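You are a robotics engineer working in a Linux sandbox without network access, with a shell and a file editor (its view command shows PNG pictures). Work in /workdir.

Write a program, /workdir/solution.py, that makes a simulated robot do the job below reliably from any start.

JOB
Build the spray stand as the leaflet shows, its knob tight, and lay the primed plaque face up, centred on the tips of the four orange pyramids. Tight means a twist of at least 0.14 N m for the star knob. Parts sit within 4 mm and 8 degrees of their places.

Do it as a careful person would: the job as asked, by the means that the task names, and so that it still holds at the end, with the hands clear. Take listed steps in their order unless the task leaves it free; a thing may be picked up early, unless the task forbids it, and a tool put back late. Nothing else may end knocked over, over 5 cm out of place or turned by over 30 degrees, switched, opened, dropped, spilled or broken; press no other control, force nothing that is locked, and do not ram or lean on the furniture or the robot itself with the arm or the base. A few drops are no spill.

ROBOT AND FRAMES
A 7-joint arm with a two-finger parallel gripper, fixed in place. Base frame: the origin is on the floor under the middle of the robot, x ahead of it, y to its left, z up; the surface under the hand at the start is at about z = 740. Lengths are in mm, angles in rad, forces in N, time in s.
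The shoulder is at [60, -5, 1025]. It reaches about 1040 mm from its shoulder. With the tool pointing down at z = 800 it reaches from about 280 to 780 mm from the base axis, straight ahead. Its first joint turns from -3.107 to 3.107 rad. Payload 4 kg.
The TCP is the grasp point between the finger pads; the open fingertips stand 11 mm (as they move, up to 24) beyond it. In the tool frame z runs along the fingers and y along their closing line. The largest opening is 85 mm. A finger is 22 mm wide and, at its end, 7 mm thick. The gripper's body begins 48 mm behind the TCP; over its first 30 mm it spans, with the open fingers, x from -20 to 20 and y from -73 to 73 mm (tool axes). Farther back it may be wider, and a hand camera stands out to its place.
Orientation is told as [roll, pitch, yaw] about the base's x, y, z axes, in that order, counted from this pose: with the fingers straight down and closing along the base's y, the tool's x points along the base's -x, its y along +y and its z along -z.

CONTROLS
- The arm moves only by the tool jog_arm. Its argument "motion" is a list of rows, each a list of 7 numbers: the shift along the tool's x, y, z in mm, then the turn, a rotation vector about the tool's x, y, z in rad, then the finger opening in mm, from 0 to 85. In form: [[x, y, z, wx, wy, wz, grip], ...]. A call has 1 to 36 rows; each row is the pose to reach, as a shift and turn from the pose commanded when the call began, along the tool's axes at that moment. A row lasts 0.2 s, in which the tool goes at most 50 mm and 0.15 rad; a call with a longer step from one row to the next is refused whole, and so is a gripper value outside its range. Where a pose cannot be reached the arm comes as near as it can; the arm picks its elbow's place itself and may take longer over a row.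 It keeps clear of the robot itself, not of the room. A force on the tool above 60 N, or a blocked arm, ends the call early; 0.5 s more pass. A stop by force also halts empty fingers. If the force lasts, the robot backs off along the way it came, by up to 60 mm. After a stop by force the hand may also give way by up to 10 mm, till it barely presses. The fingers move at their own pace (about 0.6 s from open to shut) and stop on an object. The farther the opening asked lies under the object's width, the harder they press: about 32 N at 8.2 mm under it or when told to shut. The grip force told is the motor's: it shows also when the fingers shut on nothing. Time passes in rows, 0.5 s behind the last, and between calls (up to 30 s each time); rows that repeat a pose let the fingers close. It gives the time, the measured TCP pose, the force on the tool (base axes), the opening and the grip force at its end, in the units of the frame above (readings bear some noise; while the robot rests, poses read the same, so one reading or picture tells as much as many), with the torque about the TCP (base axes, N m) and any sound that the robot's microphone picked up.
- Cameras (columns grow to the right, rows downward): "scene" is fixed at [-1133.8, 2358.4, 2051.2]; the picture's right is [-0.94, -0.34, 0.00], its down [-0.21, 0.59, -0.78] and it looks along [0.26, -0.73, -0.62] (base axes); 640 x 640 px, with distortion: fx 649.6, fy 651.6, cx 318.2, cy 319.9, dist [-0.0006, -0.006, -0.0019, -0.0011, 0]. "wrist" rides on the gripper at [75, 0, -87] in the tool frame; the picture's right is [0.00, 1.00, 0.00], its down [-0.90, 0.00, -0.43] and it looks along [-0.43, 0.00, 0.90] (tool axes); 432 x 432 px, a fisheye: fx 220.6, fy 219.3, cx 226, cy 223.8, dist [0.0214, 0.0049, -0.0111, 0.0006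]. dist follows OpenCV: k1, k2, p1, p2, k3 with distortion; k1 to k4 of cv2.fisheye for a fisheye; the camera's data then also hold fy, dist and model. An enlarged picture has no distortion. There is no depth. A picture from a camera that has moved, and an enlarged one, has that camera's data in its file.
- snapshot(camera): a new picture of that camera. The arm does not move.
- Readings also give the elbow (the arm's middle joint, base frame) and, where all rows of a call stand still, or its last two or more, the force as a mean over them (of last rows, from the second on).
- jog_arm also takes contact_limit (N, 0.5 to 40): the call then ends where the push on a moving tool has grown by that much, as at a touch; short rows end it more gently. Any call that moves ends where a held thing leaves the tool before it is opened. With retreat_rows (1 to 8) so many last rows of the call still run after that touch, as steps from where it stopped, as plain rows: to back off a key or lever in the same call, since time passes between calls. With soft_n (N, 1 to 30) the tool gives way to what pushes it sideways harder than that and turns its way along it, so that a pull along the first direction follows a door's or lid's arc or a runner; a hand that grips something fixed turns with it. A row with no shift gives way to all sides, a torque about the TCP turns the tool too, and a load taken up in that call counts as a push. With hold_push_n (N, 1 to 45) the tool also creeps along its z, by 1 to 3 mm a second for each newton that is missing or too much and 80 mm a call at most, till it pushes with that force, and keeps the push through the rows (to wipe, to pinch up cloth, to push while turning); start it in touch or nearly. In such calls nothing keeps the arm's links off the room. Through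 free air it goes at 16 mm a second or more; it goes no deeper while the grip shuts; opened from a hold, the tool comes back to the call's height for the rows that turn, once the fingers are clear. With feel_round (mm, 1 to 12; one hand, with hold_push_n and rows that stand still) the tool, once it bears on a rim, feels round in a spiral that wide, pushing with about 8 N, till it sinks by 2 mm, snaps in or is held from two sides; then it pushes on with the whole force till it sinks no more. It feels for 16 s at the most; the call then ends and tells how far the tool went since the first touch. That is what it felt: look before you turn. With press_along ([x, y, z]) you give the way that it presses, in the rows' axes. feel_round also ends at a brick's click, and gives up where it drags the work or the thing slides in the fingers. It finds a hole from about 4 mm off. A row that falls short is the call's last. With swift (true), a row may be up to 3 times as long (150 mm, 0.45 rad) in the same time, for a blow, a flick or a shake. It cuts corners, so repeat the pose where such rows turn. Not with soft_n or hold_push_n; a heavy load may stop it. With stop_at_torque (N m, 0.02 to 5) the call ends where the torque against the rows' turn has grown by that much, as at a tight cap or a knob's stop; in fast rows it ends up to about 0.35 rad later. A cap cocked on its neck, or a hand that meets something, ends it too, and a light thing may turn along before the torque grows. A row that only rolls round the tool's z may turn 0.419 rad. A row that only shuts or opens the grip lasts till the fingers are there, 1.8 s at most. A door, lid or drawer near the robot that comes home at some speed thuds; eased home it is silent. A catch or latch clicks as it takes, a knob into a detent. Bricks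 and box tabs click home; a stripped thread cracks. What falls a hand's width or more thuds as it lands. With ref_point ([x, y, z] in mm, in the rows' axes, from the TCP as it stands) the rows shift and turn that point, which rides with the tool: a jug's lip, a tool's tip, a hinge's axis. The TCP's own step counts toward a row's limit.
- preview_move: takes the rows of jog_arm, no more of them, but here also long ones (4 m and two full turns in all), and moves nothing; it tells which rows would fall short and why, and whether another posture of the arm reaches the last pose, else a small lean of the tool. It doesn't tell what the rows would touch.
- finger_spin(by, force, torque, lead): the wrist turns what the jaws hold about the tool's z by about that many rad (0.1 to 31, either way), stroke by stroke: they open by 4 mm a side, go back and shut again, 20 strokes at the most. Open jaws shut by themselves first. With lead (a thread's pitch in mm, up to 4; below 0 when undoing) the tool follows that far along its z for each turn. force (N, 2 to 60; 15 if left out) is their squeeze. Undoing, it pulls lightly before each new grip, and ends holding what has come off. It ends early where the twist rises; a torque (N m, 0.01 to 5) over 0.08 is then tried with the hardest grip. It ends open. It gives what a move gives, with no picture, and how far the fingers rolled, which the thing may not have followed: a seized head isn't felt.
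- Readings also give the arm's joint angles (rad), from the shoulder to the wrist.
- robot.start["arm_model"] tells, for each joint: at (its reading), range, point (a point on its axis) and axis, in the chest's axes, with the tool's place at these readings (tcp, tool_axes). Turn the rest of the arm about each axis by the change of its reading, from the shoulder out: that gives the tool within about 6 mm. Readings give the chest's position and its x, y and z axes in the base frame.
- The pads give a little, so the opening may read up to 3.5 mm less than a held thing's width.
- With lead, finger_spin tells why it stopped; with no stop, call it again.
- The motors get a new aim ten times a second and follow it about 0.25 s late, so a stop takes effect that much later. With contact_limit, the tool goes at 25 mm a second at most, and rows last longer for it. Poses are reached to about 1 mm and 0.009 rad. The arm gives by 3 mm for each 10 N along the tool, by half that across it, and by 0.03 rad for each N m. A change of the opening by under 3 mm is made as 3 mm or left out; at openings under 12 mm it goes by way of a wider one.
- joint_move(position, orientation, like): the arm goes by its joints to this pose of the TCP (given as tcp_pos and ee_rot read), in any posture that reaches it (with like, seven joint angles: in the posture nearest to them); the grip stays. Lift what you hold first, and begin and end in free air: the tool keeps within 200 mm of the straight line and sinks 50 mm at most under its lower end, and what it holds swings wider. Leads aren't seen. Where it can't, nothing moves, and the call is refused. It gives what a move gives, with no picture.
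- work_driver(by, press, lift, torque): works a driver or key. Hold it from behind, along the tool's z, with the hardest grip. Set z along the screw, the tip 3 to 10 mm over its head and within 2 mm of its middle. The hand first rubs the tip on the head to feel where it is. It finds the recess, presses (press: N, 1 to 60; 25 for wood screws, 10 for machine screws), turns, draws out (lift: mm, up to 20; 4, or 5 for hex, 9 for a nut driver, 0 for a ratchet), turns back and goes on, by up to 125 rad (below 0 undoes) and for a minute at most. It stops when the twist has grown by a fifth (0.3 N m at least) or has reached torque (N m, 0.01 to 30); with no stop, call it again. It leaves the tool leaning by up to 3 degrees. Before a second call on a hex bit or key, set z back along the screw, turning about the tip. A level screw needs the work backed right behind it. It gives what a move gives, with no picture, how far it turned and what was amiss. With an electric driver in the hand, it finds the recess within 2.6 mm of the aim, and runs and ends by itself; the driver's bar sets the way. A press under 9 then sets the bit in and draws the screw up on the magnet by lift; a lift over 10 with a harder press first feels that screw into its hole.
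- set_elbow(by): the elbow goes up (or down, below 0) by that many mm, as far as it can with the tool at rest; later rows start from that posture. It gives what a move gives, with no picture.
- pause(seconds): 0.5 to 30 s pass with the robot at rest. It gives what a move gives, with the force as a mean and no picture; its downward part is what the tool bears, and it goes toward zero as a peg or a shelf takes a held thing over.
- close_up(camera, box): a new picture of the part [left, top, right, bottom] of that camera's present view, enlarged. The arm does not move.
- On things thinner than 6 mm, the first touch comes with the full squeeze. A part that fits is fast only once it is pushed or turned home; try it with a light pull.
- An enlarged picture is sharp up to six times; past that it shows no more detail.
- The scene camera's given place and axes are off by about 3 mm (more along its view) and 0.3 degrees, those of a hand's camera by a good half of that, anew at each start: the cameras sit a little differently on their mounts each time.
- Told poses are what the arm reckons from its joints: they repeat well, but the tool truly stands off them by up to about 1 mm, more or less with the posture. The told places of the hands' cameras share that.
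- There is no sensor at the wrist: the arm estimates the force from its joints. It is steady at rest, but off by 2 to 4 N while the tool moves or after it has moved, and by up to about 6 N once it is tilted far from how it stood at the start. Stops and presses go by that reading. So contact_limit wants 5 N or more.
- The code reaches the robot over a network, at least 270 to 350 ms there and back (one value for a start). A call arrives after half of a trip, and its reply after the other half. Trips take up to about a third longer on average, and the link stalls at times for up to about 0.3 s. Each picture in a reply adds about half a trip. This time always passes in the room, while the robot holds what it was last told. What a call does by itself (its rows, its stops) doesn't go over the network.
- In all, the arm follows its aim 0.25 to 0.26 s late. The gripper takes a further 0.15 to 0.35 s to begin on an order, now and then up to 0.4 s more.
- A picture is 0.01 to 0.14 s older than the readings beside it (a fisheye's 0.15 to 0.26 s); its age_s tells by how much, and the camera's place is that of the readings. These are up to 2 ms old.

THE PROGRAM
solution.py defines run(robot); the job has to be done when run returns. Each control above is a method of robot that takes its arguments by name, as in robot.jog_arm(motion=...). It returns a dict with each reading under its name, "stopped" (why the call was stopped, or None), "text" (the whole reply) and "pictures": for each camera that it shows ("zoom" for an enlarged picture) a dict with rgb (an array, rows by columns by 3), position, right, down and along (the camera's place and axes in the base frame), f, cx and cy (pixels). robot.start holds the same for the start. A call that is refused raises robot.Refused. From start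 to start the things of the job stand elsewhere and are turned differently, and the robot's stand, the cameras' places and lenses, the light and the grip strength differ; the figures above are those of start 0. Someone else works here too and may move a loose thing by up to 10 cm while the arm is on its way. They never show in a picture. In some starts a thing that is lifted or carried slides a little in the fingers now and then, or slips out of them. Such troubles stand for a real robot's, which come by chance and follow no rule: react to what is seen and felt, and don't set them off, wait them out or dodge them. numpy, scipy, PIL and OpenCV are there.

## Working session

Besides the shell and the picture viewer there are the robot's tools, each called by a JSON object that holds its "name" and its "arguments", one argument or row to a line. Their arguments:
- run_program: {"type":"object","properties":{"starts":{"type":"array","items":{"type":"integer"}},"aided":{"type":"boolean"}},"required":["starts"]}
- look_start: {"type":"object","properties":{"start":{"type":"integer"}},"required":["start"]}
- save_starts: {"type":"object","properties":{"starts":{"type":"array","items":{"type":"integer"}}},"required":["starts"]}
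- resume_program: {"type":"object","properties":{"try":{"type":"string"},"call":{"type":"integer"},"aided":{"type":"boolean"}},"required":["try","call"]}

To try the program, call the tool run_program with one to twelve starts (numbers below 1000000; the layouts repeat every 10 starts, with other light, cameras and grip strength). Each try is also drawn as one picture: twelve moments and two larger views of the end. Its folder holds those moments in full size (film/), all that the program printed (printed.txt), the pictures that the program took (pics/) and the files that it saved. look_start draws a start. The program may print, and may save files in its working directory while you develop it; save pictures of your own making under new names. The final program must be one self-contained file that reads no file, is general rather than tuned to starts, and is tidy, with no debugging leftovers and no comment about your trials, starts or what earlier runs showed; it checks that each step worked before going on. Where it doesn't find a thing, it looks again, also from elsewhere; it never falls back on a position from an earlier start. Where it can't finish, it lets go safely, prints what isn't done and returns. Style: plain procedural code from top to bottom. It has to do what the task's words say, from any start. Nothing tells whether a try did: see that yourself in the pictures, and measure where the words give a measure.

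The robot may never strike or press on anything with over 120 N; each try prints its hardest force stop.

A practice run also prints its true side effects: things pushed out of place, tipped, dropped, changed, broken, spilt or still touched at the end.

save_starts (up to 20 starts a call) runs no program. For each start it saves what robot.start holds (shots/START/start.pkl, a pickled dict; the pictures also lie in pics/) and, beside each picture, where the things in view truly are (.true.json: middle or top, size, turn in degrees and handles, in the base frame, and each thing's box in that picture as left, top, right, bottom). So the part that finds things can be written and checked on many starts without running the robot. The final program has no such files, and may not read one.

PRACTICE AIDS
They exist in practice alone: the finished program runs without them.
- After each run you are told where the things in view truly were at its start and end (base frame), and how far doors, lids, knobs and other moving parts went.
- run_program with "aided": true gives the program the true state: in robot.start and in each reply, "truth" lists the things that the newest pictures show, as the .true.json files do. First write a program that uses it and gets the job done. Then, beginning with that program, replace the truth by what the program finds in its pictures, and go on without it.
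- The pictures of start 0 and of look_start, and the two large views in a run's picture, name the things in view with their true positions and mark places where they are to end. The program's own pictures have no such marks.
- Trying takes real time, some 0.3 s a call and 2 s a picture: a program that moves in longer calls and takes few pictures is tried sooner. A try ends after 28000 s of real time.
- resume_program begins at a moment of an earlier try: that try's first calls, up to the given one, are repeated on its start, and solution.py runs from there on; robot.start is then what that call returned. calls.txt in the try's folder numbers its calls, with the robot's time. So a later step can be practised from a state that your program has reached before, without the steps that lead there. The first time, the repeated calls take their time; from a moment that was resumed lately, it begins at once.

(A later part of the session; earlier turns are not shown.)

View /tmp/m.png

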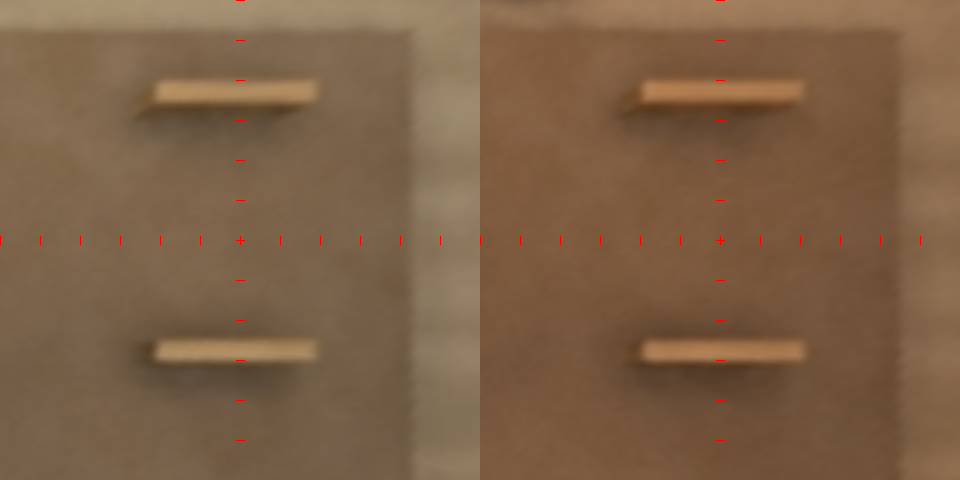

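```bash
cd /workdir && ls && wc -l src/*.py dev/*.py && cat src/a_shapes.py src/b_motion.py
```

```text
dev
pics
runs
shots
solution.py
src
start0
   325 src/a_shapes.py
   189 src/b_motion.py
   129 src/c_sight.py
   187 src/d_fit.py
   177 src/e_survey.py
   224 src/f_grasp.py
   177 src/g_job.py
    48 dev/base.py
    73 dev/collect.py
    17 dev/geo.py
    10 dev/grips.py
    43 dev/lib.py
    15 dev/mont.py
    21 dev/opt2.py
    43 dev/opt_shape.py
    24 dev/ov.py
    13 dev/t_bare.py
    13 dev/t_big.py
    22 dev/t_cal.py
    44 dev/t_cal2.py
    21 dev/t_fit.py
    17 dev/t_grain.py
     8 dev/t_maps.py
    16 dev/t_ortho.py
    14 dev/t_pkl.py
    32 dev/t_plan.py
    28 dev/t_prec.py
    21 dev/t_pyr.py
    14 dev/t_spot.py
    72 dev/trace.py
    15 dev/x_common.py
    34 dev/x_grip.py
    58 dev/x_leg.py
  2144 total
"""Build the spray stand as its leaflet shows and lay the primed plaque on it.

The parts are found with the hand's camera: by colour from high up, then by
fitting their edges to two enlarged pictures. Every part is measured again in
the fingers before it is set down, and once more where it ends.
Lengths are in mm, angles in rad, poses are 4 x 4 matrices in the base frame.
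"""
import cv2
import numpy as np
from scipy.spatial import ConvexHull, cKDTree
from scipy.spatial.transform import Rotation

PI = np.pi
DEG = PI / 180
UP = np.array([0.0, 0.0, 1.0])
RANDOM = np.random.default_rng(1)


class Trouble(Exception):
    """A step did not work."""


# ---------------------------------------------------------------- poses

def shift(x, y, z):
    T = np.eye(4)
    T[:3, 3] = x, y, z
    return T


def turn(x, y, z):
    T = np.eye(4)
    T[:3, :3] = Rotation.from_rotvec([x, y, z]).as_matrix()
    return T


def apply(T, points):
    return points @ T[:3, :3].T + T[:3, 3]


def inverse(T):
    back = np.eye(4)
    back[:3, :3] = T[:3, :3].T
    back[:3, 3] = -T[:3, :3].T @ T[:3, 3]
    return back


def rotvec(T):
    return Rotation.from_matrix(T[:3, :3]).as_rotvec()


def length(v):
    return np.linalg.norm(v, axis=-1)


def unit(v):
    return v / (length(v)[..., None] + 1e-12)


def tilt_of(T):
    return np.arccos(np.clip(T[2, 2], -1, 1))


def yaw_of(T):
    return np.arctan2(T[1, 0] - T[0, 1], T[0, 0] + T[1, 1])


def level(T):
    return shift(*T[:3, 3]) @ turn(0, 0, yaw_of(T))


def wrap(angle):
    return (angle + PI) % (2 * PI) - PI


DOWN = turn(PI, 0, 0)


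# ---------------------------------------------------------------- shapes
# A shape has convex solids (for what hides what), points on its skin (for
# keeping clear), points on its edges (for fitting it to pictures), the turns
# that leave it alike, and the directions that point up when it rests on a
# level. An edge row holds: place, direction, the normals of both faces, and 1
# if the edge is a rounded one that shows only as an outline.

def circle(radius, count=48, x=0.0, y=0.0):
    a = np.arange(count) * 2 * PI / count
    return np.stack([x + radius * np.cos(a), y + radius * np.sin(a)], 1)


def rectangle(x, y, radius=0.0):
    signs = np.array([[1, 1], [-1, 1], [-1, -1], [1, -1]])
    if not radius:
        return signs * np.array([x, y]) / 2
    a = (np.arange(4)[:, None] + np.linspace(0, 1, 4)) * PI / 2
    arcs = radius * np.stack([np.cos(a), np.sin(a)], 2)
    return (signs[:, None] * (np.array([x, y]) / 2 - radius) + arcs).reshape(-1, 2)


def at_height(outline, z):
    return np.column_stack([outline, np.full(len(outline), z)])


def prism(outline, low, high):
    return np.vstack([at_height(outline, low), at_height(outline, high)])


def block(x0, x1, y0, y1, z0, z1):
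    return prism(np.array([[x0, y0], [x1, y0], [x1, y1], [x0, y1]], float), z0, z1)


def edge(a, b, face1, face2, step, rounded=0):
    a, b = np.asarray(a, float), np.asarray(b, float)
    count = max(1, int(round(length(b - a) / step)))
    along = (np.arange(count)[:, None] + 0.5) / count
    rest = np.hstack([unit(b - a), face1, face2, rounded])
    return np.hstack([a + along * (b - a), np.tile(rest, (count, 1))])


def side_normals(outline):
    d = unit(np.roll(outline, -1, 0) - outline)
    return np.column_stack([d[:, 1], -d[:, 0], np.zeros(len(d))])


def rim(outline, z, up, step, hole=False):
    """The edge round a face that looks up (1) or down (-1), or round a hole in it."""
    points, sides = at_height(outline, z), side_normals(outline)
    return np.vstack([edge(a, b, up * UP, up * UP if hole else side, step)
                      for a, b, side in zip(points, np.roll(points, -1, 0), sides)])


def uprights(outline, low, high, step, rounded=1):
    sides = side_normals(outline)
    return np.vstack([edge([*p, low], [*p, high], n1, n2, step, rounded)
                      for p, n1, n2 in zip(outline, np.roll(sides, 1, 0), sides)])


def moved_edges(T, edges):
    turned = [edges[:, i:i + 3] @ T[:3, :3].T for i in (3, 6, 9)]
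    return np.hstack([apply(T, edges[:, :3]), *turned, edges[:, 12:]])


def skin_of(hull, step):
    rows = []
    for corners, plane in zip(hull.points[hull.simplices], hull.equations):
        sides = length(np.roll(corners, 1, 0) - np.roll(corners, -1, 0))
        a, b, c = np.roll(corners, -np.argmin(sides), 0)
        for s in np.linspace(0, 1, int(sides.max() / step) + 2):
            across = np.linspace(0, 1, int(s * sides.min() / step) + 2)[:, None]
            points = a + s * (b - a + across * (c - b))
            rows.append(np.hstack([points, np.tile(plane[:3], (len(points), 1))]))
    return np.vstack(rows)


def make_shape(solids, edges=(), folds=1, step=3.0, sides=()):
    hulls = [ConvexHull(corners) for corners in solids]
    skin = np.vstack([skin_of(hull, step) for hull in hulls])
    skin = skin[np.unique(np.floor(skin[:, :3] / step), axis=0, return_index=True)[1]]
    corners = np.vstack(solids)
    middle = np.average([s.mean(0) for s in solids], 0, [h.volume for h in hulls])
    return {"solids": [np.unique(h.equations.round(4), axis=0) for h in hulls],
            "skin": skin[:, :3], "normals": skin[:, 3:], "corners": corners,
            "middle": middle, "radius": length(corners - middle).max(),
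            "edges": np.vstack(edges) if len(edges) else None, "rests": unit(np.array([UP, *sides])),
            "twins": [turn(0, 0, 2 * PI * k / folds) for k in range(folds)]}


BOARD = np.array([840.0, 320.0, 15.0])
PLATE, POST_TOP, STUD_TOP = 10.0, 90.5, 105.0
COLUMN, ARM, BOSS, KNOB, PYRAMID, PLAQUE = 50.0, 20.0, 32.0, 18.0, 47.0, 19.0
DISH_REACH, DISH_FLOOR, WINDOW, PITCH = 80.0, 15.0, 29.3, 1.25


def board_shape():
    outline = rectangle(*BOARD[:2])
    return make_shape([prism(outline, -BOARD[2], 0)], [rim(outline, 0, 1, 12)], 2, 40)


def foot_shape():
    plate = rectangle(128.6, 128.6, 2)
    slant = turn(0, 0, PI / 4)[:2, :2]
    post, top = rectangle(16, 16) @ slant, rectangle(14.4, 14.4) @ slant
    return make_shape(
        [prism(plate, 0, PLATE), prism(post, PLATE, POST_TOP), prism(circle(3.6, 8), POST_TOP, STUD_TOP)],
        [rim(plate, PLATE, 1, 4), rim(top, POST_TOP, 1, 1.2, True), rim(circle(3, 20), STUD_TOP, 1, 1, True),
         uprights(post, 30, POST_TOP - 3, 4)], 4)


def column_shape():
    outline, hole, half = rectangle(34, 34, 3), rectangle(17.6, 17.6), COLUMN / 2
    edges = [uprights(outline, -half, half, 3)]
    for up in (1, -1):
        edges += [rim(outline, up * half, up, 2.5), rim(hole, up * half, up, 2.5, True)]
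    shape = make_shape([prism(outline, -half, half)], edges, 4, sides=[(1, 0, 0)])
    shape["twins"] += [twin @ DOWN for twin in shape["twins"]]
    return shape


def arm_shape(boss):
    outer, neck = 42.5, 17.0
    a = np.linspace(-1, 1, 44) * (PI - np.arcsin(neck / outer))
    end = np.stack([DISH_REACH + outer * np.cos(a), outer * np.sin(a)], 1)
    outline = np.vstack([end, -end])
    top, bottom = rim(outline, ARM, 1, 3), rim(outline, 0, -1, 5)
    edges = [e[np.abs(e[:, 0]) > 19] for e in (top, bottom)]
    solids = []
    for s in (1, -1):
        edges.append(rim(circle(38.25, 48, s * DISH_REACH), ARM, 1, 3, True))
        solids += [prism(circle(outer, 20, s * DISH_REACH), 0, DISH_FLOOR),
                   block(s * 18, s * 42, -neck, neck, 0, ARM)]
    if boss:
        square = rectangle(34, 34, 3)
        solids.append(prism(square, ARM / 2, BOSS))
        edges += [rim(square, BOSS, 1, 2), rim(rectangle(17.6, 17.6), BOSS, 1, 2, True)]
    else:
        solids.append(block(-18, 18, -neck, neck, 0, ARM / 2))
        edges.append(rim(rectangle(17.8, 17.8), ARM / 2, 1, 2, True))
        edges += [edge([x, -neck, ARM], [x, neck, ARM], UP, UP, 2) for x in (-18, 18)]
    shape = make_shape(solids, edges, 2)
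    shape["skin"] = np.vstack([shape["skin"], top[:, :3]])
    shape["normals"] = np.vstack([shape["normals"], top[:, 6:9]])
    return shape


def knob_shape():
    lobes = circle(1) * (16.5 + 1.45 * np.cos(np.arange(48) * PI / 4))[:, None]
    shoulder = rim(lobes, 16.8, 1, 3)[length(lobes) > 17.4]
    shoulder[:, 12] = 1
    return make_shape([prism(circle(16.3, 18), 5, KNOB), prism(circle(11.5, 12), 0, 5)],
                      [rim(circle(16.1, 36), KNOB, 1, 3, True), rim(lobes, 4.8, -1, 3), shoulder,
                       uprights(lobes, 6, 15, 3), rim(circle(11.5, 24), 0, -1, 4),
                       rim(circle(4.2, 12), 0, -1, 3, True)], 6, sides=[(0, 1, 0), (0, 0, -1)])


def pyramid_shape():
    """Three legs with a ring at each foot; one ridge runs along x. The faces are cut out in arches."""
    thirds = [turn(0, 0, 2 * PI * k / 3) for k in range(3)]
    toe = at_height(np.array([[28.37, -4.95], [29.85, -1.66], [29.85, 1.66], [28.37, 4.95]]), 1.0)
    peak = at_height(np.array([[1.08, -0.51], [1.28, -0.2], [1.28, 0.2], [1.08, 0.51]]), 47.18)
    base, tip = (np.vstack([apply(T, corners) for T in thirds]) for corners in (toe, peak))
    faces = unit(np.cross(np.roll(base, -1, 0) - base, tip - base))
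    edges = [edge(b + 0.08 * (t - b), t, n1, n2, 2.2, 1)
             for b, t, n1, n2 in zip(base, tip, np.roll(faces, 1, 0), faces)]
    s = np.linspace(-1, 1, 25)
    arch = np.column_stack([-13.55 - 5.04 * s ** 2 + 1.68 * s ** 4, 21 * s, 15.98 - 12.42 * s ** 2 + 0.45 * s ** 4])
    ring = circle(4.02, 18, 31.59, -5.81)
    leg = [edge(a, b, faces[7], -UP, 4) for a, b in zip(arch, arch[1:])]
    for z, up in ((2, 1), (0, -1)):
        leg += [rim(ring, z, up, 2, True)[(ring[:, 1] < -3.5) | (ring[:, 0] > 34)],
                rim(circle(1.5, 6, 31.59, -5.81), z, up, 2, True),
                edge([33.1, -1.5, z], [33.1, 1.3, z], up * UP, up * UP, 1.4),
                edge([32.8, 1.6, z], [30.4, 1.6, z], up * UP, up * UP, 1.2)]
    edges += [moved_edges(T, np.vstack(leg)) for T in thirds]
    rings = [apply(T, prism(ring[::3], 0, 1.5)) for T in thirds]
    shape = make_shape([np.vstack([base, tip]), *rings], edges, 3, sides=[(0.905, -0.133, -0.404)])
    cap = make_shape([np.vstack([base + 0.36 * (tip - base), tip]), *rings])
    return dict(shape, solids=cap["solids"], middle=np.array([0, 0, 20.0]))


def plaque_shape():
    outline = rectangle(146, 178)
    quarter = np.array([[39.65, 0], [39.3, 9], [38.5, 17], [36.4, 23], [32.6, 25.2], [26, 26.1], [13, 27.1]])
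    half = np.vstack([quarter, [[0, 27.4]], quarter[:0:-1] * [-1, 1]])
    window = np.vstack([half, -half]) + [0, WINDOW]
    solids = [block(-73, 73, -89, 2, 0, PLAQUE), block(-73, 73, 56.6, 89, 0, PLAQUE),
              block(-73, -39.6, 2, 56.6, 0, PLAQUE), block(39.6, 73, 2, 56.6, 0, PLAQUE)]
    shape = make_shape(solids, [rim(outline, PLAQUE, 1, 4), rim(outline, 0, -1, 8),
                                rim(window, PLAQUE, 1, 2.5, True)])
    shape["middle"] = np.array([0, 0, PLAQUE / 2])
    return shape


def joined_shape(things):
    """These things as one shape, in the frame of the first."""
    parts = [(SHAPES[t["kind"]], inverse(things[0]["pose"]) @ t["pose"]) for t in things]
    skin = np.vstack([apply(T, shape["skin"]) for shape, T in parts])
    return {"solids": [planes @ inverse(T) for shape, T in parts for planes in shape["solids"]], "skin": skin,
            "edges": np.vstack([moved_edges(T, shape["edges"]) for shape, T in parts]),
            "middle": skin.mean(0), "radius": length(skin - skin.mean(0)).max(), "twins": [np.eye(4)], "rests": [UP]}


def leaflet_shape():
    """The room that the leaflet and its rest take up behind the board."""
    return make_shape([np.vstack([block(-250, 250, 0, 260, 0, 15), block(-250, 250, 160, 260, 15, 275)])], step=60)


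def open_hand_outline():
    """Edges of the pads and the palm of the wide open hand, as its own camera sees them."""
    lines = np.array([[11.28, 47.57, 6.87, 11.22, 42.28, 6.83], [6.75, 42.44, 10.26, -5.58, 42.42, 10.19],
                      [-11.22, 42.88, 3.84, -11.29, 42.86, -24.57], [11.49, 48.71, 4.96, 11.39, 48.8, -0.95],
                      [-10.63, 45.55, -26.76, -10.62, 42.46, -26.74], [8.54, 15.14, -47.81, 8.54, 7.64, -47.81],
                      [8.15, 6.71, -47.96, 4.86, 0.07, -47.9]]).reshape(-1, 2, 3)
    front = np.array([1.0, 0.0, 0.0])
    edges = [edge(a, b, front, front, length(b - a) / 10) for a, b in np.vstack([lines, lines * [1, -1, 1]])]
    return {"edges": np.vstack(edges), "solids": [], "middle": np.zeros(3), "radius": 1, "twins": [np.eye(4)]}


SHAPES = {"board": board_shape(), "leaflet": leaflet_shape(), "foot": foot_shape(), "column": column_shape(),
          "blue arm": arm_shape(False), "white arm": arm_shape(True), "knob": knob_shape(),
          "pyramid": pyramid_shape(), "plaque": plaque_shape()}
HANDS = {}


def fingertip(gap):
    """How far the fingertips stand beyond the TCP at this opening."""
    return 11 + np.sqrt(57.15 ** 2 - (gap / 2 - 5.2) ** 2) - np.sqrt(57.15 ** 2 - 37.3 ** 2)


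def hand_shape(gap):
    """The gripper and the wrist with all that stands out from them, in the tool frame."""
    gap = int(round(gap))
    if gap not in HANDS:
        y, z = gap / 2, fingertip(gap)
        side = [block(-11, 11, y, y + 7, z - 38, z), block(-8, 8, y + 6, y + 14, z - 42, z - 4),
                np.vstack([block(-18, 18, y + 1, y + 13, z - 52, z - 39), block(-20, 20, 6, 20, -84, -76)]),
                np.vstack([block(-14, 14, y + 6, y + 31, z - 52, z - 37),
                           block(-14, 14, 20, 0.55 * y + 50, z - 100, z - 88)])]
        body = [block(-18, 18, -30, 30, -92, -60), block(-12, 12, -20, 20, -60, -48),
                prism(circle(40, 12), -160, -88), block(-60, -25, -18, 18, -114, -73)]
        shape = make_shape(side + [s * [1, -1, 1] for s in side] + body, step=5.0)
        rear = make_shape([block(45, 100, -14, 14, -116, -76), block(30, 72, -47, 47, -152, -122),
                           prism(circle(50, 12), -340, -160)], step=12.0)
        shape["skin"] = np.vstack([shape["skin"], side[0], side[0] * [1, -1, 1], rear["skin"], rear["corners"]])
        HANDS[gap] = shape
    return HANDS[gap]


# ---------------------------------------------------------------- room
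# NOW holds the robot, its last reply, the pose and opening last commanded, the
# things as last seen and the thing in the hand with its pose in the tool frame.

NOW = {}
CELL, REACH = 2.0, 1200.0


def others(*things):
    return [t for t in NOW["things"] if not any(t is x for x in (*things, NOW["held"]))]


def cells_of(points):
    index = np.clip(np.rint((points[..., :2] + REACH) / CELL), 0, 2 * REACH / CELL).astype(int)
    return index[..., 0], index[..., 1]


def height_map(things):
    """How high the table, the board, the leaflet and these things stand, cell by cell."""
    heights = np.full((int(2 * REACH / CELL) + 1,) * 2, NOW["table"], np.float32)
    for thing in NOW["fixtures"] + things:
        shape, T = SHAPES[thing["kind"]], thing["pose"]
        skin = apply(T, shape["skin"])
        np.maximum.at(heights, cells_of(skin), skin[:, 2])
        i, j = cells_of(apply(T, shape["corners"]))
        patch = np.s_[i.min():i.max() + 1, j.min():j.max() + 1]
        grid = np.moveaxis(np.mgrid[patch], 0, -1) * CELL - REACH
        for planes in shape["solids"]:
            planes = planes @ inverse(T)
            rise = np.where(np.abs(planes[:, 2]) < 1e-4, 1e-4, planes[:, 2])
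            z = -(grid @ planes[:, :2].T + planes[:, 3]) / rise
            top, bottom = z[..., rise > 0].min(-1), z[..., rise < 0].max(-1)
            heights[patch] = np.maximum(heights[patch], np.where(top >= bottom, top, 0))
    return heights


def widened(heights, margin):
    size = 2 * int(round(margin / CELL)) + 1
    return cv2.dilate(heights, cv2.getStructuringElement(cv2.MORPH_ELLIPSE, (size, size)))


def headroom(heights, T, points):
    """How far the lowest of these points, placed by T, stays above what is under it."""
    placed = apply(T, points)
    return (placed[:, 2] - heights[cells_of(placed)]).min()


def carried_points():
    points = hand_shape(NOW["reply"]["finger_gap"])["skin"]
    if NOW["held"]:
        return np.vstack([points, apply(NOW["hold"], SHAPES[NOW["held"]["kind"]]["skin"][::3])])
    return np.vstack([points, hand_shape(NOW["gap"])["skin"]])


# ---------------------------------------------------------------- moving

SHOULDER = np.array([60.0, 0.0, 1025.0])
UPPER_ARM, FOREARM, HAND = 420.8, 314.3, 309.4
UPRIGHT = np.diag([-1.0, 1.0, -1.0])


def joints_for(T):
    """The joint angles for a pose, with the elbow straight up."""
    wrist = T[:3, 3] - HAND * T[:3, 2] - SHOULDER
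    q1 = np.arctan2(wrist[1], wrist[0])
    q4 = np.arccos(np.clip((wrist @ wrist - UPPER_ARM ** 2 - FOREARM ** 2) / (2 * UPPER_ARM * FOREARM), -1, 1))
    q2 = np.arctan2(np.hypot(*wrist[:2]), wrist[2]) - np.arctan2(FOREARM * np.sin(q4), UPPER_ARM + FOREARM * np.cos(q4))
    M = (turn(0, 0, q1) @ turn(0, q2 + q4, 0)).T @ T
    return np.array([q1, q2, 0, q4, -np.arctan2(M[1, 2], M[0, 2]), np.arccos(np.clip(M[2, 2], -1, 1)),
                     wrap(PI - np.arctan2(M[2, 1], -M[2, 0]))])


def strain(T):
    """0 for an easy posture, growing toward the joints' ends; infinite beyond them."""
    _, _, _, q4, q5, q6, q7 = joints_for(T)
    spare = np.array([q4 - 0.42, 2.3 - q4, 1.9 - abs(q5), q6 - 0.3, 1.95 - q6, (2.65 - abs(q7)) / 2])
    return np.inf if spare.min() < 0 else (np.maximum(0, 1 - spare / 0.4) ** 2).sum()


def azimuth(point):
    return np.arctan2(point[1] - SHOULDER[1], point[0] - SHOULDER[0])


def to_polar(T):
    """Azimuth, radius and height of the TCP, then the tool's lean and heading against the radius."""
    a = azimuth(T[:3, 3])
    local = turn(0, 0, -a) @ T @ DOWN
    heading = yaw_of(local)
    return np.array([a, length((T[:3, 3] - SHOULDER)[:2]), T[2, 3],
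                     *rotvec(local @ turn(0, 0, -heading))[:2], heading])


def from_polar(a, radius, z, lean_x, lean_y, heading):
    return (shift(*SHOULDER[:2], z) @ turn(0, 0, a) @ shift(radius, 0, 0)
            @ turn(lean_x, lean_y, 0) @ turn(0, 0, heading) @ DOWN)


def raised(T, by):
    return shift(0, 0, by) @ T


def tool_pose():
    T = shift(*NOW["reply"]["tcp_pos"])
    T[:3, :3] = Rotation.from_euler("xyz", NOW["reply"]["ee_rot"]).as_matrix() @ UPRIGHT
    return T


def apart(A, B):
    return length(A[:3, 3] - B[:3, 3]), length(rotvec(inverse(A) @ B))


def line(A, B, step=40.0):
    distance, angle = apart(A, B)
    count = int(max(distance / step, angle / 0.11)) + 1
    way, swing = B[:3, 3] - A[:3, 3], rotvec(inverse(A) @ B)
    return [shift(*way * s) @ A @ turn(*swing * s) for s in np.arange(1, count + 1) / count]


def check_still_held():
    thing = NOW["held"]
    if thing:
        thing["pose"] = tool_pose() @ NOW["hold"]
        if "left the tool" in str(NOW["reply"]["stopped"]) or NOW["reply"]["finger_gap"] < 0.6 * NOW["width"]:
            NOW["held"], thing["known"] = None, False
            thing["pose"] = shift(*thing["pose"][:2, 3], NOW["table"] + BOARD[2]) @ turn(0, 0, yaw_of(thing["pose"]))
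            raise Trouble(f"the {thing['kind']} slipped out of the fingers")


def jog(poses, gap=None, **options):
    """Run through the poses. Returns why the arm stopped early, or None."""
    if gap is not None:
        NOW["gap"] = gap
    for first in range(0, len(poses), 20):
        part = poses[first:first + 20]
        steps = [inverse(NOW["aim"]) @ T for T in part]
        rows = [[float(v) for v in (*S[:3, 3], *rotvec(S), NOW["gap"])] for S in steps]
        NOW["reply"] = NOW["robot"].jog_arm(motion=rows, **options)
        stopped = NOW["reply"]["stopped"]
        if not stopped and "hold_push_n" not in options and (np.array(apart(tool_pose(), part[-1])) > (8, 0.05)).any():
            stopped = "it fell short"
        NOW["aim"] = tool_pose() if stopped or "hold_push_n" in options else part[-1]
        check_still_held()
        if stopped:
            return stopped
    return None


def slide(T, step=40.0, **options):
    return jog(line(NOW["aim"], T, step), **options)


def set_gap(gap):
    jog([NOW["aim"]] * 2, gap)


def swing_to(T):
    """Go by the joints, which also brings the arm into its plain posture."""
    angles = Rotation.from_matrix(T[:3, :3] @ UPRIGHT).as_euler("xyz")
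    NOW["reply"] = NOW["robot"].joint_move(position=T[:3, 3].tolist(), orientation=angles.tolist(),
                                           like=joints_for(T).tolist())
    NOW["aim"] = tool_pose()


def travel(T, gap=None):
    """Go up as far as needed, across on an arc round the robot, and down to T."""
    if gap is not None:
        NOW["gap"] = gap
    begin, end = to_polar(NOW["aim"]), to_polar(T)
    distance, _ = apart(NOW["aim"], T)
    count = int(distance / 15 + length((end - begin)[[0, 3, 4, 5]]) / 0.06) + 2
    way = np.linspace(begin, end, count)
    heights, points = widened(height_map(others()), 12), carried_points()
    if distance > 150:
        heights = np.maximum(heights, NOW["table"] + 65)
    way[:, 2] = np.maximum(way[:, 2], max(w[2] + 14 - headroom(heights, from_polar(*w), points) for w in way))
    for w in way:
        while joints_for(from_polar(*w))[3] < 0.36 and w[1] > 400:
            w[1] -= 3
    across, step = [from_polar(*w) for w in way], 25.0 if NOW["held"] else 40.0
    poses = line(NOW["aim"], across[0], step) + [across[0]]
    for here, ahead in zip(across, across[1:]):
        if (np.array(apart(poses[-1], ahead)) > (step, 0.11)).any():
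            poses += line(poses[-1], here, step)
    poses += line(poses[-1], across[-1], step) + [across[-1]] + line(across[-1], T, step)
    stopped = jog(poses)
    if stopped:
        raise Trouble(f"the arm stopped on its way: {stopped}")
```

```bash
cd /workdir && cat src/c_sight.py src/d_fit.py
```

```text
# ---------------------------------------------------------------- pictures

def camera_pose(picture):
    T = np.eye(4)
    T[:3] = np.column_stack([picture[k] for k in ("right", "down", "along", "position")])
    return T


def project(view, points):
    p = apply(inverse(view["pose"]), points)
    if "dist" not in view:
        return p[..., :2] / np.maximum(p[..., 2:], 1) * view["f"] + (view["cx"], view["cy"])
    angle = np.arctan2(length(p[..., :2]), p[..., 2])[..., None]
    bent = angle * np.polyval([*view["dist"][::-1], 1], np.minimum(angle, 1.3) ** 2)
    return unit(p[..., :2]) * bent * (view["f"], view["fy"]) + (view["cx"], view["cy"])


def hand_and_load(T):
    """The hand at T and what it holds, as (shape, pose) pairs."""
    bodies = [(hand_shape(NOW["reply"]["finger_gap"]), T)]
    if NOW["held"]:
        bodies.append((SHAPES[NOW["held"]["kind"]], T @ NOW["hold"]))
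    return bodies


def bodies_of(things):
    return [(SHAPES[t["kind"]], t["pose"]) for t in things]


def view_from(reply, name):
    view = dict(reply["pictures"][name], tool=tool_pose(), hand=hand_and_load(tool_pose()))
    view["pose"] = camera_pose(view)
    view["pose"][:3, 3] = apply(view["tool"], NOW["mount"][:3, 3])
    return view


def wide_look():
    return view_from(NOW["robot"].snapshot(camera="wrist"), "wrist")


def lens_at(T):
    return dict(NOW["lens"], pose=T @ NOW["mount"])


def in_view(lens, points):
    size = lens["rgb"].shape[0]
    off = project(lens, points) - size / 2
    return (np.abs(off).max(1) < 0.48 * size) & (length(off) < 0.52 * size)


def close_look(points, margin):
    """An enlarged picture of these points with a margin (mm) round them."""
    lens = lens_at(tool_pose())
    pixels, size = project(lens, points), lens["rgb"].shape[0]
    extra = margin * lens["f"] / length(points.mean(0) - lens["pose"][:3, 3])
    half = np.clip(np.ptp(pixels, axis=0).max() / 2 + extra, size / 12, size / 3.2)
    middle = np.clip((pixels.min(0) + pixels.max(0)) / 2, half, size - half)
    box = [int(v) for v in (*(middle - half), *(middle + half))]
    return view_from(NOW["robot"].close_up(camera="wrist", box=box), "zoom")


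def looks_at(points, margin):
    """Enlarged pictures of those of the points that are in view, as many as it takes to show them sharp."""
    lens = lens_at(tool_pose())
    points = points[in_view(lens, points)]
    if len(points) < 8:
        return []
    pixels = project(lens, points)
    along = pixels[:, np.ptp(pixels, axis=0).argmax()]
    if np.ptp(along) < 160:
        return [close_look(points, margin)]
    first = along < (along.min() + along.max()) / 2
    return looks_at(points[first], margin) + looks_at(points[~first], margin)


def hidden(points, eye, bodies, grow=0.0):
    """Which points a body, grown by so much, hides from the eye."""
    found = np.zeros(len(points), bool)
    for shape, T in bodies:
        p, e = apply(inverse(T), points), apply(inverse(T), eye)
        nearest = e + (p - e) * np.clip((p - e) @ (shape["middle"] - e) / length(p - e) ** 2, 0, 1)[:, None]
        if not (length(nearest - shape["middle"]) < shape["radius"] + grow).any():
            continue
        for planes in shape["solids"]:
            start = p @ planes[:, :3].T + planes[:, 3] - grow
            rate = (e - p) @ planes[:, :3].T
            cross = -start / np.where(np.abs(rate) < 1e-9, 1e-9, rate)
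            enter = np.where(rate < -1e-9, cross, 0).max(1)
            leave = np.where(rate < -1e-9, 1, cross).min(1)
            found |= leave > enter
    return found


def share_seen(T, points, things):
    """The share of the points that the camera would see with the tool at T."""
    lens = lens_at(T)
    eye = lens["pose"][:3, 3]
    return np.mean(in_view(lens, points) & ~hidden(points, eye, hand_and_load(T), 3)
                   & ~hidden(points, eye, bodies_of(things), -2))


def two_looks(points, margin, things, variant=0):
    """Pictures of the points from two places side by side; a variant looks from elsewhere."""
    middle, size = points.mean(0), np.ptp(points, axis=0).max()
    heights, body = widened(height_map(others()), 12), carried_points()
    heading_now, options = to_polar(NOW["aim"])[5], []
    for lean in (0.0, 0.25, 0.5, -0.3):
        for heading in np.arange(-3, 4) * PI / 4 + 0.4 * variant % (PI / 4):
            for distance in 165 + 0.35 * size + np.array([0, 45, 100]):
                frame = shift(*middle) @ turn(0, 0, azimuth(middle)) @ turn(0, -lean, 0) @ turn(0, 0, heading) @ DOWN
                pair = [frame @ shift(0, side * 0.27 * distance, -distance) @ shift(*-NOW["mount"][:3, 3])
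                        for side in (-1, 1)]
                cost = max(map(strain, pair)) + 2 * abs(lean) + distance / 120
                cost += 0.2 * abs(heading - heading_now - (variant and np.copysign(PI / 2, -heading_now)))
                options.append((cost, pair))
    best = (np.inf, None)
    for cost, pair in sorted(options, key=lambda o: o[0]):
        if cost < best[0] and min(headroom(heights, T, body) for T in pair) > 10:
            cost += 6 * sum(1 - share_seen(T, points, things) for T in pair)
            best = min(best, (cost, pair), key=lambda o: o[0])
    if best[1] is None:
        raise Trouble("there is no place to look from")
    views = []
    for T in sorted(best[1], key=lambda T: apart(T, NOW["aim"])[0]):
        travel(T)
        views += looks_at(points, margin)
    return views


# ---------------------------------------------------------------- fitting edges

FREE = np.array([30, 30, 30, 1, 1, 1])
NO_TILT = np.array([30, 30, 30, 2e-4, 2e-4, 1])
# The share of a kind's edges that is found when the fit is surely right.
SURE = {"foot": 0.55, "column": 0.7, "blue arm": 0.6, "white arm": 0.5, "knob": 0.7, "pyramid": 0.7, "plaque": 0.6}
BIN, TURNS = 5, 8


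def blur(image, sigma):
    return cv2.GaussianBlur(image.astype(np.float32), (0, 0), sigma)


def sample(image, pixels):
    return cv2.remap(image, pixels.astype(np.float32), None, cv2.INTER_LINEAR, borderMode=cv2.BORDER_REPLICATE)


def slopes(view):
    """The gradients of the picture's lightness and two hues, along its columns and rows, in units of their grain."""
    if "slopes" not in view:
        image = np.sqrt(view["rgb"] + 4.0) @ unit(np.array([[1, 1, 1], [1, 0, -1], [1, -2, 1]])).T
        image = blur(image, 0.7 if "dist" in view else 1.2)
        gx, gy = cv2.Sobel(image, -1, 1, 0) / 8, cv2.Sobel(image, -1, 0, 1) / 8
        grain = 0.012 + 1.3 * np.median(np.hypot(gx, gy), (0, 1))
        view["slopes"] = gx / grain, gy / grain
    return view["slopes"]


def contrast(gx, gy, nx, ny):
    return np.maximum(0, length(gx * nx + gy * ny) - 0.7 * length(gx * ny - gy * nx))


def seen_edges(view, shape, T, blockers=None):
    """The edge points that show: place, pixel, the edge's normal in the picture, and weight."""
    edges, eye = moved_edges(T, shape["edges"]), view["pose"][:3, 3]
    toward = unit(eye - edges[:, :3])
    a, b = (edges[:, 6:9] * toward).sum(1), (edges[:, 9:12] * toward).sum(1)
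    keep = np.where(edges[:, 12] > 0, a * b < 0, np.maximum(a, b) > 0.1)
    pixels = project(view, edges[:, :3])
    keep &= (pixels > 3).all(1) & (pixels < np.array(view["rgb"].shape[1::-1]) - 4).all(1)
    if blockers is not None:
        points = edges[keep, :3]
        keep[keep] = ~hidden(points, eye, [(shape, T)], -0.7) & ~hidden(points, eye, blockers, 0.3)
    points, along, pixels = edges[keep, :3], edges[keep, 3:6], pixels[keep]
    tangent = unit(project(view, points + 0.1 * along) - pixels)
    return points, pixels, tangent[:, ::-1] * [1, -1], length(np.cross(along, toward[keep]))


def match_edges(view, shape, T, blockers, reach):
    """For each edge point that shows: how its motion shifts it, how far off (mm) the picture's edge is, and how clear."""
    points, pixels, normals, weights = seen_edges(view, shape, T, blockers)
    if not len(points):
        return np.zeros((0, 6)), np.zeros(0), np.zeros(0), np.zeros(0)
    rates = np.stack([((project(view, points + d) - pixels) * normals).sum(1) for d in np.eye(3) * 0.1], 1) * 10
    scale = length(rates)
    span = max(2.0, reach * np.median(scale))
    steps = np.arange(-int(span) - 6, int(span) + 7)
    across = pixels[:, None] + steps[:, None] * normals[:, None]
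    profile = contrast(*(sample(g, across) for g in slopes(view)), normals[:, None, :1], normals[:, None, 1:])
    left, middle, right = profile[:, 4:-6], profile[:, 5:-5], profile[:, 6:-4]
    clear = np.maximum(0, middle - np.minimum(profile[:, :-10], profile[:, 10:]) - 0.6)
    clear = clear / (clear + 1.5) * ((middle >= left) & (middle > right))
    off = steps[5:-5] + (right - left) / np.maximum(2 * (2 * middle - left - right), 1e-6)
    rows, best = np.arange(len(points)), (clear * np.exp(-(steps[5:-5] / span) ** 2)).argmax(1)
    clear = clear[rows, best]
    rates /= scale[:, None]
    levers = np.hstack([rates, np.cross(points - apply(T, shape["middle"]), rates)])
    return levers, np.where(clear > 0, off[rows, best] / scale, 0), clear, weights


def fit(shape, T, views, things=(), loose=FREE, axes=np.eye(4), reaches=(4, 3, 2, 1.5, 1, 0.7, 0.7), prior=None):
    """Shift and turn the shape till its edges lie on those in the pictures.

    It may leave the prior pose by about `loose`, along and about `axes`. Returns the
    pose, the share of its edges that were found, and the evidence that they give.
    """
    prior = T if prior is None else prior
    stiffness = np.kron(np.eye(2), axes[:3, :3].T) / loose[:, None]
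    for reach in (*reaches, None):
        found = [match_edges(v, shape, T, v["hand"] + bodies_of(things), reach or 1.0) for v in views]
        levers, off, clear, weights = (np.concatenate(column) for column in zip(*found))
        if reach is None:
            break
        middle = apply(T, shape["middle"])
        drift = np.hstack([middle - apply(prior, shape["middle"]), rotvec(T @ inverse(prior))])
        step = np.zeros(6)
        for _ in range(3):
            w = weights * clear ** 2 / (1 + ((off - levers @ step) / (0.35 * reach)) ** 2)
            step = np.linalg.solve((levers.T * w) @ levers + stiffness.T @ stiffness,
                                   levers.T @ (w * off) - stiffness.T @ stiffness @ drift)
        T = shift(*middle + step[:3]) @ turn(*step[3:]) @ shift(*-middle) @ T
    hits = np.minimum(1, 2 * clear) * np.exp(-(off / (0.55 + shape["radius"] / 300)) ** 2)
    return T, weights @ hits / (weights.sum() + 10), weights @ (hits - 0.35)


def evidence(result):
    return result[2]


def edge_maps(view):
    """Coarse maps of the picture's edges, one for each of several directions."""
    if "maps" not in view:
        maps = []
        for a in np.arange(TURNS) * PI / TURNS:
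            edge_map = contrast(*slopes(view), np.float32(np.cos(a)), np.float32(np.sin(a)))
            edge_map = np.maximum(0, edge_map - cv2.GaussianBlur(edge_map, (0, 0), 4) - 0.5)
            edge_map = cv2.dilate(edge_map / (edge_map + 1.5), np.ones((BIN, BIN)))
            maps.append(cv2.GaussianBlur(edge_map, (0, 0), 0.7 * BIN)[::BIN, ::BIN])
        view["maps"] = np.array(maps)
    return view["maps"]


def search(shape, poses, shifts, views):
    """For each pose the best of the shifts; (score, pose) pairs, best first."""
    middle, tables = apply(poses[0], shape["middle"]), []
    for view in views:
        cells = np.rint((project(view, middle + shifts) - project(view, middle)) / BIN).astype(int)
        wide = min(np.abs(cells).max(), 40)
        padded = np.pad(edge_maps(view) - 0.15, ((0, 0), (wide, wide + 1), (wide, wide + 1)))
        windows = np.lib.stride_tricks.sliding_window_view(padded, (2 * wide + 1,) * 2, (1, 2))
        tables.append((view, windows, np.clip(cells + wide, 0, 2 * wide)))
    results = []
    for T in poses:
        scores = 0
        for view, windows, cells in tables:
            _, pixels, normals, weights = (column[::2] for column in seen_edges(view, shape, T))
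            u, v = np.rint(pixels / BIN).astype(int).T
            k = np.rint(np.arctan2(normals[:, 1], normals[:, 0]) * TURNS / PI).astype(int) % TURNS
            scores = scores + np.tensordot(weights.astype(np.float32), windows[k, v, u], 1)[cells[:, 1], cells[:, 0]]
        results.append((scores.max(), shift(*shifts[scores.argmax()]) @ T))
    return sorted(results, key=lambda r: -r[0])


def mismatch(shape, A, B):
    """Distance and angle between two poses of a shape, its symmetry aside."""
    distance = length(apply(A, shape["middle"]) - apply(B, shape["middle"]))
    return distance, min(apart(A @ twin, B)[1] for twin in shape["twins"])


def best_fit(shape, poses, shifts, views, things, count=5, **options):
    """Search, then fit the best few poses that differ from each other."""
    seeds = []
    for _, T in search(shape, poses, shifts, views)[:40 * count]:
        if len(seeds) < count and all((np.array(mismatch(shape, T, S)) > (3.5, 10 / shape["radius"])).any() for S in seeds):
            seeds.append(T)
    return max((fit(shape, T, views, things, **options) for T in seeds), key=evidence)


def lattice(*axes):
    return np.stack(np.meshgrid(*axes), -1).reshape(-1, len(axes))


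def with_up(shape, up, yaw, middle):
    """The pose of a shape with this direction of its own pointing up."""
    axis = unit(np.cross(up, UP) + [1e-6, 0, 0])
    tipped = turn(*axis * np.arccos(np.clip(up[2], -1, 1)))
    return shift(*middle) @ turn(0, 0, yaw) @ tipped @ shift(*-shape["middle"])


def directions(count):
    """Unit vectors spread evenly over all directions."""
    k = np.arange(count) + 0.5
    z, around = 1 - 2 * k / count, k * PI * (3 - np.sqrt(5))
    return np.column_stack([np.sqrt(1 - z ** 2) * np.cos(around), np.sqrt(1 - z ** 2) * np.sin(around), z])


def locate(shape, guess, views, things, sure):
    """The pose of a shape near the guess, resting on a level or not, and the share of its edges found there."""
    middle, across = apply(guess, shape["middle"]), np.arange(-24, 25, 1.5)
    if shape["radius"] > 60:
        yaws = yaw_of(guess) + np.add.outer([0, 180], np.arange(-9, 10, 3)).ravel() * DEG
        ups, heights, between = directions(900)[:80], np.arange(-9, 10, 3), 1.5 * DEG
    else:
        yaws, ups, heights, between = np.arange(0, 360, 15) * DEG, directions(260), np.arange(-24, 31, 3), 7 * DEG
    resting = [best_fit(shape, [with_up(shape, up, yaw + d, middle) for yaw in yaws for d in (0, between)],
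                        lattice(across, across, heights), views, things, 6, loose=NO_TILT) for up in shape["rests"]]
    level = max(resting, key=evidence)
    best = max((fit(shape, T, views, things, reaches=(3, 2, 1.5, 1, 0.7)) for T in (level[0], guess)), key=evidence)
    if max(best[1], level[1]) < sure:
        ups = [up for up in ups if np.argmax([apply(twin, up) @ [0.5, 0.2, 0.8] for twin in shape["twins"]]) == 0]
        poses = [with_up(shape, up, yaw, middle) for up in ups for yaw in yaws]
        tipped = best_fit(shape, poses, lattice(across, across, np.arange(-24, 37, 3)), views, things, 12)
        best = max(best, tipped, key=evidence)
    T, share, _ = level if evidence(level) > evidence(best) - 0.06 * abs(evidence(best)) else best
    return min((T @ twin for twin in shape["twins"]), key=tilt_of), share
```

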